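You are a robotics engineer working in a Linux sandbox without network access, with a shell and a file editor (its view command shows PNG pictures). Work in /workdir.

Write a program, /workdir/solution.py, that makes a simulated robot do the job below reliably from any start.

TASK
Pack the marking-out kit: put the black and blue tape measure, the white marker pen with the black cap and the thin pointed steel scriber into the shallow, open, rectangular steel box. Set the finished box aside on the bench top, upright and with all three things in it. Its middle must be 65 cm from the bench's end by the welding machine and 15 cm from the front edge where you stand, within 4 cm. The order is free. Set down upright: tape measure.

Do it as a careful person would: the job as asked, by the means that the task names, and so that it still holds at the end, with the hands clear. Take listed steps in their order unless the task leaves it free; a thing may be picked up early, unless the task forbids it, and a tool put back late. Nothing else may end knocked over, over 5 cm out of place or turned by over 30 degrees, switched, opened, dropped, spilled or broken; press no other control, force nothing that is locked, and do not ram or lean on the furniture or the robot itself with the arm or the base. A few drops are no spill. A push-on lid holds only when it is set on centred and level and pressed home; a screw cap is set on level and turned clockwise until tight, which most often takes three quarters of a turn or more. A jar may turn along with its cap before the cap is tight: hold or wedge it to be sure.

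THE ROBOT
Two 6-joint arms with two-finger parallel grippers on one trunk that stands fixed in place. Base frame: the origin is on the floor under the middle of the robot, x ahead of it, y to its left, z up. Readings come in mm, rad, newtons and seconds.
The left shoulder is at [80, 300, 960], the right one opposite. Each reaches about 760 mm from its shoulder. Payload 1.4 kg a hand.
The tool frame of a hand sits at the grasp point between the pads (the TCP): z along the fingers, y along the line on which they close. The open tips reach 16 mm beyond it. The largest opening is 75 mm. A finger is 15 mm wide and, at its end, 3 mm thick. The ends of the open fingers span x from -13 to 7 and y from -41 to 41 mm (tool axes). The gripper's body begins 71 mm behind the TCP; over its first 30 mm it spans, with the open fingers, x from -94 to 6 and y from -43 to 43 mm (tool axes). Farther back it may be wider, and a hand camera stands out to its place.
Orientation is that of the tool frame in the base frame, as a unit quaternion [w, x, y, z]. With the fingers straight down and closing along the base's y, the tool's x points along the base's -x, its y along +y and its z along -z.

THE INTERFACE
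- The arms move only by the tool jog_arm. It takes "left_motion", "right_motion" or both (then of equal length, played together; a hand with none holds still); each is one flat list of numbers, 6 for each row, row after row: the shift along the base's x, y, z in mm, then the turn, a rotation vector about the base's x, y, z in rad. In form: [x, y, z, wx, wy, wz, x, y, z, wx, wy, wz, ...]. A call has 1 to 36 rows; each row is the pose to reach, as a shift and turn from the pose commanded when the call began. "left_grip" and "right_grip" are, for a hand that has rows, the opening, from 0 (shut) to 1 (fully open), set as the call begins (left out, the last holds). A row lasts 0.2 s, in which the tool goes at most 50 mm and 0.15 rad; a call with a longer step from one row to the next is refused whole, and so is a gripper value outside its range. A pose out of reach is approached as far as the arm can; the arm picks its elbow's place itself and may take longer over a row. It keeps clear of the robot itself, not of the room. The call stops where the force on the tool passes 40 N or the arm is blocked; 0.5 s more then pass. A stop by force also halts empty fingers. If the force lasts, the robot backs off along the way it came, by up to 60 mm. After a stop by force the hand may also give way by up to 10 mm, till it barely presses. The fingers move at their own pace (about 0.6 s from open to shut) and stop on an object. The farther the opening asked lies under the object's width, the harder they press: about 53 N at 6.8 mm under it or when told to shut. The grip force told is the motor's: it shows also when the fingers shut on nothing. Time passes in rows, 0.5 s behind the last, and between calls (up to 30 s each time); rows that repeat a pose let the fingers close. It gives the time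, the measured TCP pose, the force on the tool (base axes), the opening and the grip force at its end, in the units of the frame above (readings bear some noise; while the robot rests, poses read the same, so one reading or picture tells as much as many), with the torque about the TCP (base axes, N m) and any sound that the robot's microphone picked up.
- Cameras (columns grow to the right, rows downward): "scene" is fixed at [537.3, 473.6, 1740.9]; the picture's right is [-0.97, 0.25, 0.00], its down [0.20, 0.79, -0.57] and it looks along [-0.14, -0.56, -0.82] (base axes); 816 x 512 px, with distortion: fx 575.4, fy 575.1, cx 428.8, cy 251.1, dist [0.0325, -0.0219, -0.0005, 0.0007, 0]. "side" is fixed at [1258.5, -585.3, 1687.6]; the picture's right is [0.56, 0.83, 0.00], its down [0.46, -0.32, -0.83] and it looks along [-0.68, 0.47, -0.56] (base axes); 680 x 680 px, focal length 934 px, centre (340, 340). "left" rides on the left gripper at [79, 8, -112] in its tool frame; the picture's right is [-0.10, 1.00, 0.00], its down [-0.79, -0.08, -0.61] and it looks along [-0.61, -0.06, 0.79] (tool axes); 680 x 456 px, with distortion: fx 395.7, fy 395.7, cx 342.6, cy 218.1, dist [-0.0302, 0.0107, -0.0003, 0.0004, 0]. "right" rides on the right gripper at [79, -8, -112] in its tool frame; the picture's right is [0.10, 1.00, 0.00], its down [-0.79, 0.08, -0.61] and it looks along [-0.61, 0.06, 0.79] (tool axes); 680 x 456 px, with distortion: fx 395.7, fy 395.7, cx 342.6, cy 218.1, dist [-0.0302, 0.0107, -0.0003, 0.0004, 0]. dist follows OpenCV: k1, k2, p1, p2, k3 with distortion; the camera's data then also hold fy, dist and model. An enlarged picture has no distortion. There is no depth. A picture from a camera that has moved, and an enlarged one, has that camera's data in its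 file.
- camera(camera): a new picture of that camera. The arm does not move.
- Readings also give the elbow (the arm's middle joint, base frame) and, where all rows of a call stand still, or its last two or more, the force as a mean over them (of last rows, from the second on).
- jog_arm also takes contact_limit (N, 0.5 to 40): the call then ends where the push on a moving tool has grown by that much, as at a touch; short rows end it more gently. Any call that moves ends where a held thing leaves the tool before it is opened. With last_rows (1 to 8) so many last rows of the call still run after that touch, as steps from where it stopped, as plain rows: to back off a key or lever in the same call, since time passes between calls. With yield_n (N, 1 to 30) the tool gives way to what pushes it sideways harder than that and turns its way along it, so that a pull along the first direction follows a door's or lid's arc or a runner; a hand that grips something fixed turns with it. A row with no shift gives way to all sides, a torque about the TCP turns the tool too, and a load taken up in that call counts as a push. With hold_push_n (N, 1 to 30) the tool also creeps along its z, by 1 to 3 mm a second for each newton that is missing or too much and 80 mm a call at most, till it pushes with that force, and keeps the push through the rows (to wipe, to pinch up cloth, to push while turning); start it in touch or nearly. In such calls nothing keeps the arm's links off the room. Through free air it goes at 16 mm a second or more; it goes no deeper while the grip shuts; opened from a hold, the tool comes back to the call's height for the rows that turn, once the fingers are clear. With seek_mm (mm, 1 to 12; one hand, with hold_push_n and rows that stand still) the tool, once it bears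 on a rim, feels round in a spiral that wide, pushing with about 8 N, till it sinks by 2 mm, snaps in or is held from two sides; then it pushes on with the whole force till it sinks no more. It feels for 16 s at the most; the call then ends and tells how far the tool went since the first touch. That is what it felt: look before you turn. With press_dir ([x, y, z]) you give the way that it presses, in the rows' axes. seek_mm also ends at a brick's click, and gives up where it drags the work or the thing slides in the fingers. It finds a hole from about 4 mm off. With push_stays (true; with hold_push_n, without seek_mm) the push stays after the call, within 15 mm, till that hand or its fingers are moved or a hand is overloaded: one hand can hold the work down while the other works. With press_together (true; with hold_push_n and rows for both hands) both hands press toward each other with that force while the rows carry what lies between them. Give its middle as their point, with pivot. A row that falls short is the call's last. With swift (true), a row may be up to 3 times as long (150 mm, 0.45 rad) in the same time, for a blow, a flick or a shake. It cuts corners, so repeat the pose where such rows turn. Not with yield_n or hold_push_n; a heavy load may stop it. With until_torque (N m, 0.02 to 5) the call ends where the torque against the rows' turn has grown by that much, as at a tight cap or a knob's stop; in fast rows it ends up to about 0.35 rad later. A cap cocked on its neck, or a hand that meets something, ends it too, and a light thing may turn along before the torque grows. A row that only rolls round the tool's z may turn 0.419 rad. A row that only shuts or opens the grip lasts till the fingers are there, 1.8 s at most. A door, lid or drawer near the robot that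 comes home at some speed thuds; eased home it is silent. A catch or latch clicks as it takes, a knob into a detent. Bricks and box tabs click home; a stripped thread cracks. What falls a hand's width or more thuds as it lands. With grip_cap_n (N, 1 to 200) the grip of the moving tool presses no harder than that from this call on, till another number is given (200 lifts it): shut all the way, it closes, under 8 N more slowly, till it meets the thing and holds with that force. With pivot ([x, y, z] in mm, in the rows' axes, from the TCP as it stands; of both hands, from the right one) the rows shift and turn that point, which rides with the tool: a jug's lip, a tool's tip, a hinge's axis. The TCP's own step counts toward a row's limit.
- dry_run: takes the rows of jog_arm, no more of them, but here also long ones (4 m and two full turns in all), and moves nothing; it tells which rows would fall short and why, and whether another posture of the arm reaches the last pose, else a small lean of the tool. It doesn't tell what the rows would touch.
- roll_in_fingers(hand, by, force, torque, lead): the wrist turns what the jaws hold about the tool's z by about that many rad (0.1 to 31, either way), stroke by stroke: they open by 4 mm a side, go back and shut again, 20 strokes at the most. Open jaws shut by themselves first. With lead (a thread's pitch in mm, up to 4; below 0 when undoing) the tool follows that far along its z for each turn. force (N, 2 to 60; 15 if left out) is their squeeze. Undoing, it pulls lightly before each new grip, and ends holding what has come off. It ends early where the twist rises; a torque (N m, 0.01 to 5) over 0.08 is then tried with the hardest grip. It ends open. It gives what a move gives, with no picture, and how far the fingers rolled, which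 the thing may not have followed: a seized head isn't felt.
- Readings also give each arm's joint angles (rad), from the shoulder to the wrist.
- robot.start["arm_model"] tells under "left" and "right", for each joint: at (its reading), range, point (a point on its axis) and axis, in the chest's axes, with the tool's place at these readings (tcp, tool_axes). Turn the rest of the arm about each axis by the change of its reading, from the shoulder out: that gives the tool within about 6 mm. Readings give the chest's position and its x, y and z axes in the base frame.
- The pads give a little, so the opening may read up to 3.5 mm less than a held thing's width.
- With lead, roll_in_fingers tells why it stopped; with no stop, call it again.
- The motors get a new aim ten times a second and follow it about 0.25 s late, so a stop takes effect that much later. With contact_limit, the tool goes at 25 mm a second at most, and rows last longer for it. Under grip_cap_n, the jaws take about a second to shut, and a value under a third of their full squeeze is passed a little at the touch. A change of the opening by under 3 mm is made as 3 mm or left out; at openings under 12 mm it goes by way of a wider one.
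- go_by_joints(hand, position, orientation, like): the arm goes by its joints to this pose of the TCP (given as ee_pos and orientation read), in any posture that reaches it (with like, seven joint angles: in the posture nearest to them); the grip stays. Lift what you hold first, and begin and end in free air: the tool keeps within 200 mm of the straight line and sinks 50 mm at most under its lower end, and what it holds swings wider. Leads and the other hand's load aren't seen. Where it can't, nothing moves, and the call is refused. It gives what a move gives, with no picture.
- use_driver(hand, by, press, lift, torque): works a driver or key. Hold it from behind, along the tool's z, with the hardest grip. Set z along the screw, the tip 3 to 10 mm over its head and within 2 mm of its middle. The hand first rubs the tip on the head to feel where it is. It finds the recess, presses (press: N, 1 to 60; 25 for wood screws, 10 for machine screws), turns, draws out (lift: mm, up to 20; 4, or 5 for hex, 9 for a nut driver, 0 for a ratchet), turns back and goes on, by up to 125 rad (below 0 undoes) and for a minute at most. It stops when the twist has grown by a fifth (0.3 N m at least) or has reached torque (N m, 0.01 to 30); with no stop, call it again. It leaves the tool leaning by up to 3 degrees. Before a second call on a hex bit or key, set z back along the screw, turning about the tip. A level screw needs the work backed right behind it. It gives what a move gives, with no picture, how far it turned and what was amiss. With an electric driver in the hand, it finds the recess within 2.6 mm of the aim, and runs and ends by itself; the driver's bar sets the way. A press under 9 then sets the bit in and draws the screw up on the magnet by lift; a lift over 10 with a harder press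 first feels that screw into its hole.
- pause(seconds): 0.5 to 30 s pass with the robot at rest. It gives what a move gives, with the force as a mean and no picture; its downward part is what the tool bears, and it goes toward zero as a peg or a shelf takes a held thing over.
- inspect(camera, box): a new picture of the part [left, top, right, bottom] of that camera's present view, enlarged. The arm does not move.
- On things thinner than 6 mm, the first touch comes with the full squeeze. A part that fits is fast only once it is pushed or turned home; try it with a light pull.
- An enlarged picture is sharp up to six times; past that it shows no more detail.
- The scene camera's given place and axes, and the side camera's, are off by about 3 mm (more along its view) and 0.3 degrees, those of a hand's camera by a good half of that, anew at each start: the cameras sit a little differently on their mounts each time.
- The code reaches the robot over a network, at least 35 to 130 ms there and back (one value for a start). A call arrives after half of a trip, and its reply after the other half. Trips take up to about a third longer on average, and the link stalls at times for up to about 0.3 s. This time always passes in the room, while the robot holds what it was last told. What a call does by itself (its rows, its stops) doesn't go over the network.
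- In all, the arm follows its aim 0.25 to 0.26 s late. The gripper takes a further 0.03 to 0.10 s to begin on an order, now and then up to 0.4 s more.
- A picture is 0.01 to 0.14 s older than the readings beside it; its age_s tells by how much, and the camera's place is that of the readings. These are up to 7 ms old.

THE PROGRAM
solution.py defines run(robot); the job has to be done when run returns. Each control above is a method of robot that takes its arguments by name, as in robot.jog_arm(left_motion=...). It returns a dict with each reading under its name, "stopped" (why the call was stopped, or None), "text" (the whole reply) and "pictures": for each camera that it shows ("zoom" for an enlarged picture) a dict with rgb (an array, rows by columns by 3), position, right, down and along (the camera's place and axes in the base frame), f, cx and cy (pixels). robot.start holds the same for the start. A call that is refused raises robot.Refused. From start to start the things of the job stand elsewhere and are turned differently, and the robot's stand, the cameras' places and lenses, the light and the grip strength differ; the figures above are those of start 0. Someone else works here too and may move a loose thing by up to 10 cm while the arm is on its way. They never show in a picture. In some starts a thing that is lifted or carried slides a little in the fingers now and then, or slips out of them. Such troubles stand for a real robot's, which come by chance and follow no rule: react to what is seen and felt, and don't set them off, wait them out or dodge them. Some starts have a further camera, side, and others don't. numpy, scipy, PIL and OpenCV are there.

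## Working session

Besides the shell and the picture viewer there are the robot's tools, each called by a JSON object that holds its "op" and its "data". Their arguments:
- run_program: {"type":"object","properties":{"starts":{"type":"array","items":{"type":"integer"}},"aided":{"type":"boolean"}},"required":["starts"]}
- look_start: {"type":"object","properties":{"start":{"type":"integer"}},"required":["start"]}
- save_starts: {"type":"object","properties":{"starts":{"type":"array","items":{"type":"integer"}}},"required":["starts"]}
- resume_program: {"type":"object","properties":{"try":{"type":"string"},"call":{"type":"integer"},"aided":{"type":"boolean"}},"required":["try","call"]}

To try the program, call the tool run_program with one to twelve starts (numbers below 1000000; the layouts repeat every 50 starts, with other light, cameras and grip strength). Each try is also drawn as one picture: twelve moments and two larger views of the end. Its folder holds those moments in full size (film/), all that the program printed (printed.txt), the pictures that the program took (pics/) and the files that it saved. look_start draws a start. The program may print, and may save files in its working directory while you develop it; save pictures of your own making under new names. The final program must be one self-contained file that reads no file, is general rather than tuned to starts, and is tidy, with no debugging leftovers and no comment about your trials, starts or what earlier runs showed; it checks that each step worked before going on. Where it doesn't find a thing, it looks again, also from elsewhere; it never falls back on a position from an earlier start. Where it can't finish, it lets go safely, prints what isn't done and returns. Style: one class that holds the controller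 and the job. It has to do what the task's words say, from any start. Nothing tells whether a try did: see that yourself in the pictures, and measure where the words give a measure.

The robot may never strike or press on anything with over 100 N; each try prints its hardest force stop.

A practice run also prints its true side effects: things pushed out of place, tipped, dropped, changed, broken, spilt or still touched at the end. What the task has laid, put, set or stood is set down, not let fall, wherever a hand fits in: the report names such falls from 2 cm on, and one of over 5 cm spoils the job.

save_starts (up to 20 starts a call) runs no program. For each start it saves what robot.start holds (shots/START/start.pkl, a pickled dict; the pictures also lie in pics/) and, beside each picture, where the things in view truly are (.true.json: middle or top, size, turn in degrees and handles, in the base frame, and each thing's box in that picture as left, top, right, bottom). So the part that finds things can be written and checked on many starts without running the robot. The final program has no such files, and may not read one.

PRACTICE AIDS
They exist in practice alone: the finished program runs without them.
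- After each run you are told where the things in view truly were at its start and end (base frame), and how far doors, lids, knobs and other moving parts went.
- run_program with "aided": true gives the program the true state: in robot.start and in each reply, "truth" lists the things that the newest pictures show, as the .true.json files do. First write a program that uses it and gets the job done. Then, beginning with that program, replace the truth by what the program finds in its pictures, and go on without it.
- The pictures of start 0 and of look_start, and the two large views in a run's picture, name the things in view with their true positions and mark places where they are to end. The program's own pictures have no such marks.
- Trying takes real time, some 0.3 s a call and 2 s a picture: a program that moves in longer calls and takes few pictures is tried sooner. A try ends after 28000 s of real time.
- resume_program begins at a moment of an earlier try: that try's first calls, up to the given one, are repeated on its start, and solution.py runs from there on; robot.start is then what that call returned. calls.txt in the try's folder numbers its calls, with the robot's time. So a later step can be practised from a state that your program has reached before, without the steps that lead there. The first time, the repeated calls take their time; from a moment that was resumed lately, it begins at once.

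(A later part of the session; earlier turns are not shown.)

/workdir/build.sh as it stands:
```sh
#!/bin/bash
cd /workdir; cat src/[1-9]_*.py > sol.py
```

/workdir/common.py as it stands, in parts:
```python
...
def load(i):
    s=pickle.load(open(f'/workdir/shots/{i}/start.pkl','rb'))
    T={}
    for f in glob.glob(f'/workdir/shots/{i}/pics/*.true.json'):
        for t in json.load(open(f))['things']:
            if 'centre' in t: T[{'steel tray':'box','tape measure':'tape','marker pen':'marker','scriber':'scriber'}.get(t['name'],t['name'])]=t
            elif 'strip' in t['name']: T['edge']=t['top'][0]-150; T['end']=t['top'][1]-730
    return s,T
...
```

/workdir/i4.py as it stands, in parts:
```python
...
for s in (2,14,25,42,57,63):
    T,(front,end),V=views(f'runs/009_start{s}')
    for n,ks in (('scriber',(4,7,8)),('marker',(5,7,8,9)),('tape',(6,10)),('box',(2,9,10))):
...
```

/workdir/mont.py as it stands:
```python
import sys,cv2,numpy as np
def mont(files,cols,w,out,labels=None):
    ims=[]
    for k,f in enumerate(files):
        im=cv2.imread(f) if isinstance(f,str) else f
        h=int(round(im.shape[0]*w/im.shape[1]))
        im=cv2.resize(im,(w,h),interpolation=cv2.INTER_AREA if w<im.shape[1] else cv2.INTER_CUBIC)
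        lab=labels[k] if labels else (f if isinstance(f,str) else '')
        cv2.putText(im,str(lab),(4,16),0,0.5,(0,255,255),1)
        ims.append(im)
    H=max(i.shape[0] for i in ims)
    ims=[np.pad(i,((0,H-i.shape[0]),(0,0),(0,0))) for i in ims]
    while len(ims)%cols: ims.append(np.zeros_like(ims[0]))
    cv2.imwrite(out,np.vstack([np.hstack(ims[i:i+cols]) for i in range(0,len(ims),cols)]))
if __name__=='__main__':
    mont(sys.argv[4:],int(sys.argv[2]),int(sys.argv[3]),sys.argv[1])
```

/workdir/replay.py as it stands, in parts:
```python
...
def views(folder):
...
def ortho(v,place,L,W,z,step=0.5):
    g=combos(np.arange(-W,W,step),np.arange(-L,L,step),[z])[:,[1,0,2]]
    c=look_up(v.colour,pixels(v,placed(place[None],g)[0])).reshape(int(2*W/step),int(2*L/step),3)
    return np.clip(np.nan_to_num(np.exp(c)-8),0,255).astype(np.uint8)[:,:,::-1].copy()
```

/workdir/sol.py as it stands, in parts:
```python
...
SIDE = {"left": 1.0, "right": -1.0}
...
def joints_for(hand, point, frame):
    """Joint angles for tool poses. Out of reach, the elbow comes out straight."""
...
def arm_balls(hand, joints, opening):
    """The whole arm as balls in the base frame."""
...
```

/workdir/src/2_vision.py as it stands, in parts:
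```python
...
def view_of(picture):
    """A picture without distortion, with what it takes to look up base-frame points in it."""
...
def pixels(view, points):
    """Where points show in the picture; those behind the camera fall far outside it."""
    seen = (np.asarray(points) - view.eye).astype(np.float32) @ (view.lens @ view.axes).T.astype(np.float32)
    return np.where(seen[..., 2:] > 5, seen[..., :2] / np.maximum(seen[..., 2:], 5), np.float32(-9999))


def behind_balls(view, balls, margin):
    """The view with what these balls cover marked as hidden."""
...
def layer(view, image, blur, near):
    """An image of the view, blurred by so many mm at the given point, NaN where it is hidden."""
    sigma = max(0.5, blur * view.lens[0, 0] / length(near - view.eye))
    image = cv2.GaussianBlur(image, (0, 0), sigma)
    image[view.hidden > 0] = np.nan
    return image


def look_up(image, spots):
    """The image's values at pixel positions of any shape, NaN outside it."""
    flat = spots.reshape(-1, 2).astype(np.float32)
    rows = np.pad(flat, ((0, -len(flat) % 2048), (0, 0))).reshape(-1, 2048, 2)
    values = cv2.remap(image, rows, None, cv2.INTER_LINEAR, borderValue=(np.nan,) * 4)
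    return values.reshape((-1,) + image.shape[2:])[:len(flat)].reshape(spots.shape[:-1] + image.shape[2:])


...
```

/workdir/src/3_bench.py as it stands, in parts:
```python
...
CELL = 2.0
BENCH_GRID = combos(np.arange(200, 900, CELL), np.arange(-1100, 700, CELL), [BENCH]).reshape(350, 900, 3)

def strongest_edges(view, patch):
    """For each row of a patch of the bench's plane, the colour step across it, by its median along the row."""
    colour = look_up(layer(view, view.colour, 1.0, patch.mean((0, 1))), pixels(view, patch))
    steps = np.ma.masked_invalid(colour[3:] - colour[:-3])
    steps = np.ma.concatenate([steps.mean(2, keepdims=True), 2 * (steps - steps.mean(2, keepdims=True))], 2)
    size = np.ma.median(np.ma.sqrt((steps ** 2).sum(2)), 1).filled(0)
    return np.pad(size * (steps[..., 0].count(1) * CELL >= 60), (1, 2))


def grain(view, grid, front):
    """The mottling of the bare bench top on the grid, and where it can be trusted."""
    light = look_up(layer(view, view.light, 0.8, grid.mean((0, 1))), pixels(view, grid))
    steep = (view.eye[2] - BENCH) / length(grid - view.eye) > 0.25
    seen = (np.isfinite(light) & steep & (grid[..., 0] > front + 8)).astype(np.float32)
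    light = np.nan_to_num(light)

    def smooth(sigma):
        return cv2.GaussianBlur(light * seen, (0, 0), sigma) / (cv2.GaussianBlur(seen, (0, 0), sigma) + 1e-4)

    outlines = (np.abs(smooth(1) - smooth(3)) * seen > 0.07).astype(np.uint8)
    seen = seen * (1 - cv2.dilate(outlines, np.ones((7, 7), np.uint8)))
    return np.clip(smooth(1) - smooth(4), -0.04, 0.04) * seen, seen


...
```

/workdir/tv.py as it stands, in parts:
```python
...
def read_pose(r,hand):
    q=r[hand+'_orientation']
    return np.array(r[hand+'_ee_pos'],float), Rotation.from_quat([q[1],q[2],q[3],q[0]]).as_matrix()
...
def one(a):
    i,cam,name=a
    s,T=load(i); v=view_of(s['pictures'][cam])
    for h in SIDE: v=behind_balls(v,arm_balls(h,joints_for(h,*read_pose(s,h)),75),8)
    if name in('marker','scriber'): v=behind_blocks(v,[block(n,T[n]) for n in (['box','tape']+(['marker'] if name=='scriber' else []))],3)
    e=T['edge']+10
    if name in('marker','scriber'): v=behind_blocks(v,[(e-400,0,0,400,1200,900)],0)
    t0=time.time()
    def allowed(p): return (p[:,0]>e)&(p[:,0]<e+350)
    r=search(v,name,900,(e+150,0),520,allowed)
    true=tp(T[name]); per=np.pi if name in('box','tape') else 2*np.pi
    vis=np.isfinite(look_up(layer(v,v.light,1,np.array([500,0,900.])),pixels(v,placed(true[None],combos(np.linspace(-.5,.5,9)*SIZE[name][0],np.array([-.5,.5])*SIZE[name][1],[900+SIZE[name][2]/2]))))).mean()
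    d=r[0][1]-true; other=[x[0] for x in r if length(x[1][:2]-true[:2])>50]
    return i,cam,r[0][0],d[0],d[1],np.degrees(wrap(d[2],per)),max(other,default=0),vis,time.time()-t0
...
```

```bash
cd /workdir && python3 - <<'E'
s=open('src/3_bench.py').read()
a=s.index('def strongest_edges'); b=s.index('def grain(')
s=s[:a]+'''def edge_scores(view, patch, plain):
    """For each row of a patch of the bench's plane: the colour step across it, less any in the plain stretch behind."""
    colour = look_up(layer(view, view.colour, 1.0, patch.mean((0, 1))), pixels(view, patch))
    steps = np.ma.masked_invalid(colour[4:] - colour[:-4])
    steps = np.ma.concatenate([steps.mean(2, keepdims=True), 2 * (steps - steps.mean(2, keepdims=True))], 2)
    sizes = np.ma.median(np.ma.sqrt((steps ** 2).sum(2)), 1).filled(0) * (steps[..., 0].count(1) * CELL >= 70)
    sizes = np.pad(sizes, 2)
    return sizes - [sizes[k + 6:k + int(plain / CELL)].max(initial=0) for k in range(len(sizes))]


'''+s[b:]
open('src/3_bench.py','w').write(s)
E
./build.sh; cat > e1.py <<'E'
from tv import *
import replay
E=[]
for i in range(60):
    s,T=load(i); v=view_of(s['pictures']['scene'])
    for h in SIDE: v=behind_balls(v,arm_balls(h,joints_for(h,*read_pose(s,h)),75),8)
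    patch=BENCH_GRID[:,300:800]; sc=edge_scores(v,patch,280)[:210]; k=sc.argmax(); x=patch[k,0,0]
    oth=sc[np.abs(np.arange(210)-k)>8].max()
    E.append((i,x-T['edge']-10,sc[k],oth))
E=np.array(E); print(np.percentile(E[:,1:],[0,10,50,90,100],axis=0).round(2)); print(E[(abs(E[:,1])>9)|(E[:,2]<0.08)].round(2))
for s in (2,14,25,42,57,63):
    T,(front,end),V=replay.views(f'runs/009_start{s}')
    for k in (0,-2,-1):
        i=int((front+12-200)/2); patch=BENCH_GRID[i:i+125,:420].transpose(1,0,2)
        sc=edge_scores(V[k][1],patch,200); y=patch[:,0,1]
        pk=[(int(y[m]-end),round(sc[m],2)) for m in range(3,len(sc)-3) if sc[m]>0.04 and sc[m]==sc[m-3:m+4].max()]
        print(s,k,pk)
E
python3 e1.py
```

```text
[[-3.040e+02  1.400e-01 -2.000e-02]
 [-2.022e+02  4.500e-01  0.000e+00]
 [-9.700e+01  9.400e-01  1.400e-01]
 [-2.000e+00  1.180e+00  2.400e-01]
 [ 4.000e+00  1.360e+00  3.700e-01]]
[[ 0.00e+00 -1.56e+02  6.30e-01  3.70e-01]
 [ 1.00e+00 -7.40e+01  1.26e+00  1.30e-01]
 [ 3.00e+00 -9.80e+01  1.13e+00  2.30e-01]
 [ 4.00e+00 -1.20e+02  9.90e-01  2.00e-01]
 [ 6.00e+00 -2.02e+02  1.17e+00  2.50e-01]
 [ 7.00e+00 -2.80e+01  1.40e-01  8.00e-02]
 [ 8.00e+00 -8.20e+01  1.09e+00  1.00e-01]
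 [ 9.00e+00 -9.00e+01  7.40e-01  1.40e-01]
 [ 1.00e+01 -1.32e+02  1.07e+00  2.10e-01]
 [ 1.10e+01 -2.04e+02  1.03e+00  9.00e-02]
 [ 1.30e+01 -1.20e+02  1.24e+00  1.20e-01]
 [ 1.50e+01 -1.02e+02  1.01e+00  1.80e-01]
 [ 1.60e+01 -1.82e+02  8.90e-01  1.20e-01]
 [ 1.70e+01 -2.24e+02  8.70e-01  1.90e-01]
 [ 1.80e+01 -1.24e+02  9.20e-01  2.10e-01]
 [ 1.90e+01 -8.20e+01  1.21e+00  1.60e-01]
 [ 2.00e+01 -3.04e+02  4.50e-01  3.00e-01]
 [ 2.20e+01 -1.02e+02  1.36e+00  1.00e-01]
 [ 2.40e+01 -1.20e+02  1.02e+00  1.80e-01]
 [ 2.50e+01 -2.48e+02  8.90e-01  1.00e-01]
 [ 2.60e+01 -8.40e+01  1.10e+00  1.10e-01]
 [ 2.80e+01 -1.54e+02  7.10e-01  2.60e-01]
 [ 2.90e+01 -1.20e+02  1.18e+00  1.60e-01]
 [ 3.00e+01 -1.32e+02  9.70e-01  1.90e-01]
 [ 3.10e+01 -1.06e+02  8.40e-01  1.90e-01]
 [ 3.30e+01 -2.40e+02  1.07e+00  1.60e-01]
 [ 3.40e+01 -1.28e+02  8.40e-01  2.50e-01]
 [ 3.50e+01 -9.60e+01  1.10e+00  1.40e-01]
 [ 3.60e+01 -8.00e+01  9.60e-01  8.00e-02]
 [ 3.70e+01 -5.40e+01  8.40e-01  9.00e-02]
 [ 3.80e+01 -9.00e+01  1.15e+00  9.00e-02]
 [ 4.00e+01 -1.36e+02  9.10e-01  2.20e-01]
 [ 4.10e+01 -9.00e+01  1.08e+00  1.80e-01]
 [ 4.30e+01 -8.20e+01  1.14e+00  1.30e-01]
 [ 4.40e+01 -1.20e+02  1.06e+00  1.50e-01]
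 [ 4.50e+01 -1.16e+02  9.60e-01  1.40e-01]
 [ 4.60e+01 -7.60e+01  9.70e-01  1.50e-01]
 [ 4.70e+01 -1.22e+02  1.18e+00  1.20e-01]
 [ 4.80e+01 -1.08e+02  1.26e+00  2.30e-01]
 [ 5.00e+01 -1.20e+02  1.17e+00  1.60e-01]
 [ 5.10e+01 -6.00e+01  9.10e-01  1.90e-01]
 [ 5.20e+01 -2.22e+02  1.06e+00  3.00e-01]
 [ 5.30e+01 -4.20e+01  7.80e-01  6.00e-02]
 [ 5.50e+01 -1.68e+02  9.00e-01  2.40e-01]
 [ 5.80e+01 -6.80e+01  9.70e-01  2.20e-01]
 [ 5.90e+01 -1.26e+02  1.00e+00  1.90e-01]]
2 0 [(578, np.float64(0.04))]
2 -2 []
2 -1 [(-10, np.float64(0.06))]
14 0 []
14 -2 []
14 -1 [(2, np.float64(0.41))]
25 0 [(524, np.float64(0.06)), (532, np.float64(0.05))]
25 -2 []
25 -1 [(-190, np.float64(0.5)), (0, np.float64(0.13))]
42 0 []
42 -2 [(518, np.float64(0.07))]
42 -1 [(0, np.float64(0.31))]
57 0 [(-120, np.float64(0.07)), (4, np.float64(0.06))]
57 -2 []
57 -1 [(-188, np.float64(0.81)), (2, np.float64(0.16))]
63 0 []
63 -2 []
63 -1 [(-12, np.float64(0.12))]
```

```bash
cd /workdir && python3 - <<'E'
s=open('src/3_bench.py').read()
a=s.index('def edge_scores'); b=s.index('def grain(')
s=s[:a]+'''def last_edge(view, patch, rows, plain):
    """The last of the first rows of a patch of the bench's plane that is a colour step with a plain stretch behind it."""
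    colour = look_up(layer(view, view.colour, 0.8, patch.mean((0, 1))), pixels(view, patch))
    steps = np.ma.masked_invalid(colour[3:] - colour[:-3])
    steps = np.ma.concatenate([steps.mean(2, keepdims=True), 2 * (steps - steps.mean(2, keepdims=True))], 2)
    sizes = np.ma.median(np.ma.sqrt((steps ** 2).sum(2)), 1).filled(0) * (steps[..., 0].count(1) * CELL >= 60)
    for k in range(rows, 5, -1):
        behind = sizes[k + 7:k + int(plain / CELL)]
        if sizes[k] == sizes[k - 5:k + 6].max() > max(0.05, 1.7 * behind.max()) and (behind > 0).mean() > 0.3:
            return patch[k + 1:k + 3].mean((0, 1)), sizes[k], behind.max()
    return None


'''+s[b:]
open('src/3_bench.py','w').write(s)
E
./build.sh; cat > e1.py <<'E'
from tv import *
import replay
from mont import mont
E=[]
for i in range(60):
    s,T=load(i); v=view_of(s['pictures']['scene'])
    for h in SIDE: v=behind_balls(v,arm_balls(h,joints_for(h,*read_pose(s,h)),75),8)
    r=last_edge(v,BENCH_GRID[:,300:800],200,280)
    E.append((i,r[0][0]-T['edge']-10,r[1],r[2]) if r else (i,999,0,0))
E=np.array(E); np.set_printoptions(suppress=True); print(np.percentile(E[:,1:],[0,10,50,90,100],axis=0).round(2)); print(E[(abs(E[:,1])>9)|(E[:,2]<0.08)].round(2))
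ims=[]
for s in (2,14,25,42,57,63):
    T,(front,end),V=replay.views(f'runs/009_start{s}')
    for k in (0,-2,-1):
        i=int((front+12-200)/2); patch=BENCH_GRID[i:i+125,:420].transpose(1,0,2)
        r=last_edge(V[k][1],patch,260,200)
        print(s,k,r and (int(r[0][1]-end),round(r[1],2),round(r[2],2)),end='; ')
    print()
    ims.append(replay.ortho(V[-1][1],np.array([front+120,end+50,0.]),200,200,900,1))
mont(ims,6,260,'v/a.png')
E
python3 e1.py
```

```text
[[-25.     0.07   0.03]
 [ -5.2    0.13   0.04]
 [  1.     0.21   0.05]
 [  9.     0.51   0.07]
 [ 43.     0.7    0.15]]
[[  2.    43.     0.19   0.04]
 [ 10.   -13.     0.21   0.05]
 [ 28.    27.     0.18   0.07]
 [ 33.   -25.     0.28   0.15]
 [ 40.    21.     0.29   0.08]
 [ 54.    43.     0.07   0.04]
 [ 59.    19.     0.21   0.06]]
2 0 None; 2 -2 None; 2 -1 (-9, np.float64(0.08), np.float64(0.02)); 
14 0 None; 14 -2 None; 14 -1 (3, np.float64(0.37), np.float64(0.02)); 
25 0 None; 25 -2 None; 25 -1 (-1, np.float64(0.14), np.float64(0.02)); 
42 0 None; 42 -2 None; 42 -1 (-1, np.float64(0.27), np.float64(0.03)); 
57 0 (3, np.float64(0.08), np.float64(0.02)); 57 -2 None; 57 -1 (3, np.float64(0.19), np.float64(0.02)); 
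63 0 None; 63 -2 None; 63 -1 (-13, np.float64(0.14), np.float64(0.03)); 
```

View /workdir/v/a.png

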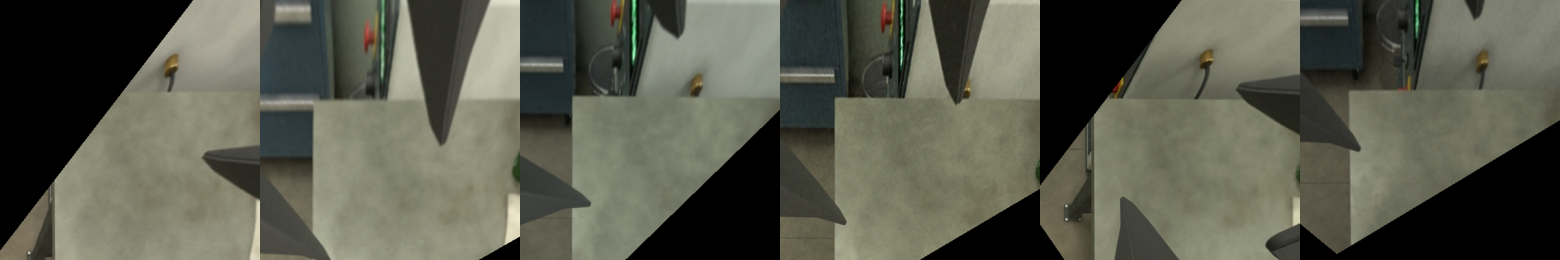

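```bash
cd /workdir && python3 - <<'E'
s=open('src/3_bench.py').read()
s=s.replace("steps = np.ma.masked_invalid(colour[3:] - colour[:-3])","steps = np.ma.masked_invalid(cv2.filter2D(colour[3:] - colour[:-3], -1, np.full((1, 9), 1 / 9)))")
s=s.replace("* CELL >= 60)","* CELL >= least)").replace("rows, plain):","rows, plain, least):").replace("max(0.05, 1.7","max(0.045, 2")
open('src/3_bench.py','w').write(s)
t=open('e1.py').read().replace("200,280)","200,280,150)").replace("260,200)","260,200,50)")
t=t.replace("mont(ims,6,260,'v/a.png')","""bad=E[abs(E[:,1])>12][:,0].astype(int)
ims=[]
for i in bad[:6]:
    s,T=load(i); v=view_of(s['pictures']['scene'])
    ims.append(replay.ortho(v,np.array([T['edge']+10,0,0.]),200,500,900,2))
if ims: mont(ims,6,200,'v/a.png',list(bad))""")
open('e1.py','w').write(t)
E
./build.sh; python3 e1.py
```

```text
[[-25.     0.07   0.02]
 [ -5.2    0.13   0.03]
 [  1.     0.22   0.04]
 [  9.     0.49   0.07]
 [ 43.     0.71   0.16]]
[[  2.    43.     0.18   0.03]
 [ 10.   -13.     0.25   0.04]
 [ 28.    25.     0.22   0.07]
 [ 33.   -25.     0.33   0.16]
 [ 40.    21.     0.3    0.08]
 [ 54.    43.     0.07   0.03]
 [ 59.    19.     0.26   0.07]]
2 0 None; 2 -2 None; 2 -1 (-9, np.float64(0.08), np.float64(0.02)); 
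14 0 None; 14 -2 None; 14 -1 (1, np.float64(0.41), np.float64(0.02)); 
25 0 None; 25 -2 None; 25 -1 (-1, np.float64(0.18), np.float64(0.02)); 
42 0 None; 42 -2 None; 42 -1 (1, np.float64(0.46), np.float64(0.02)); 
57 0 (3, np.float64(0.11), np.float64(0.02)); 57 -2 None; 57 -1 (3, np.float64(0.18), np.float64(0.02)); 
63 0 None; 63 -2 None; 63 -1 (-13, np.float64(0.15), np.float64(0.04)); 
```

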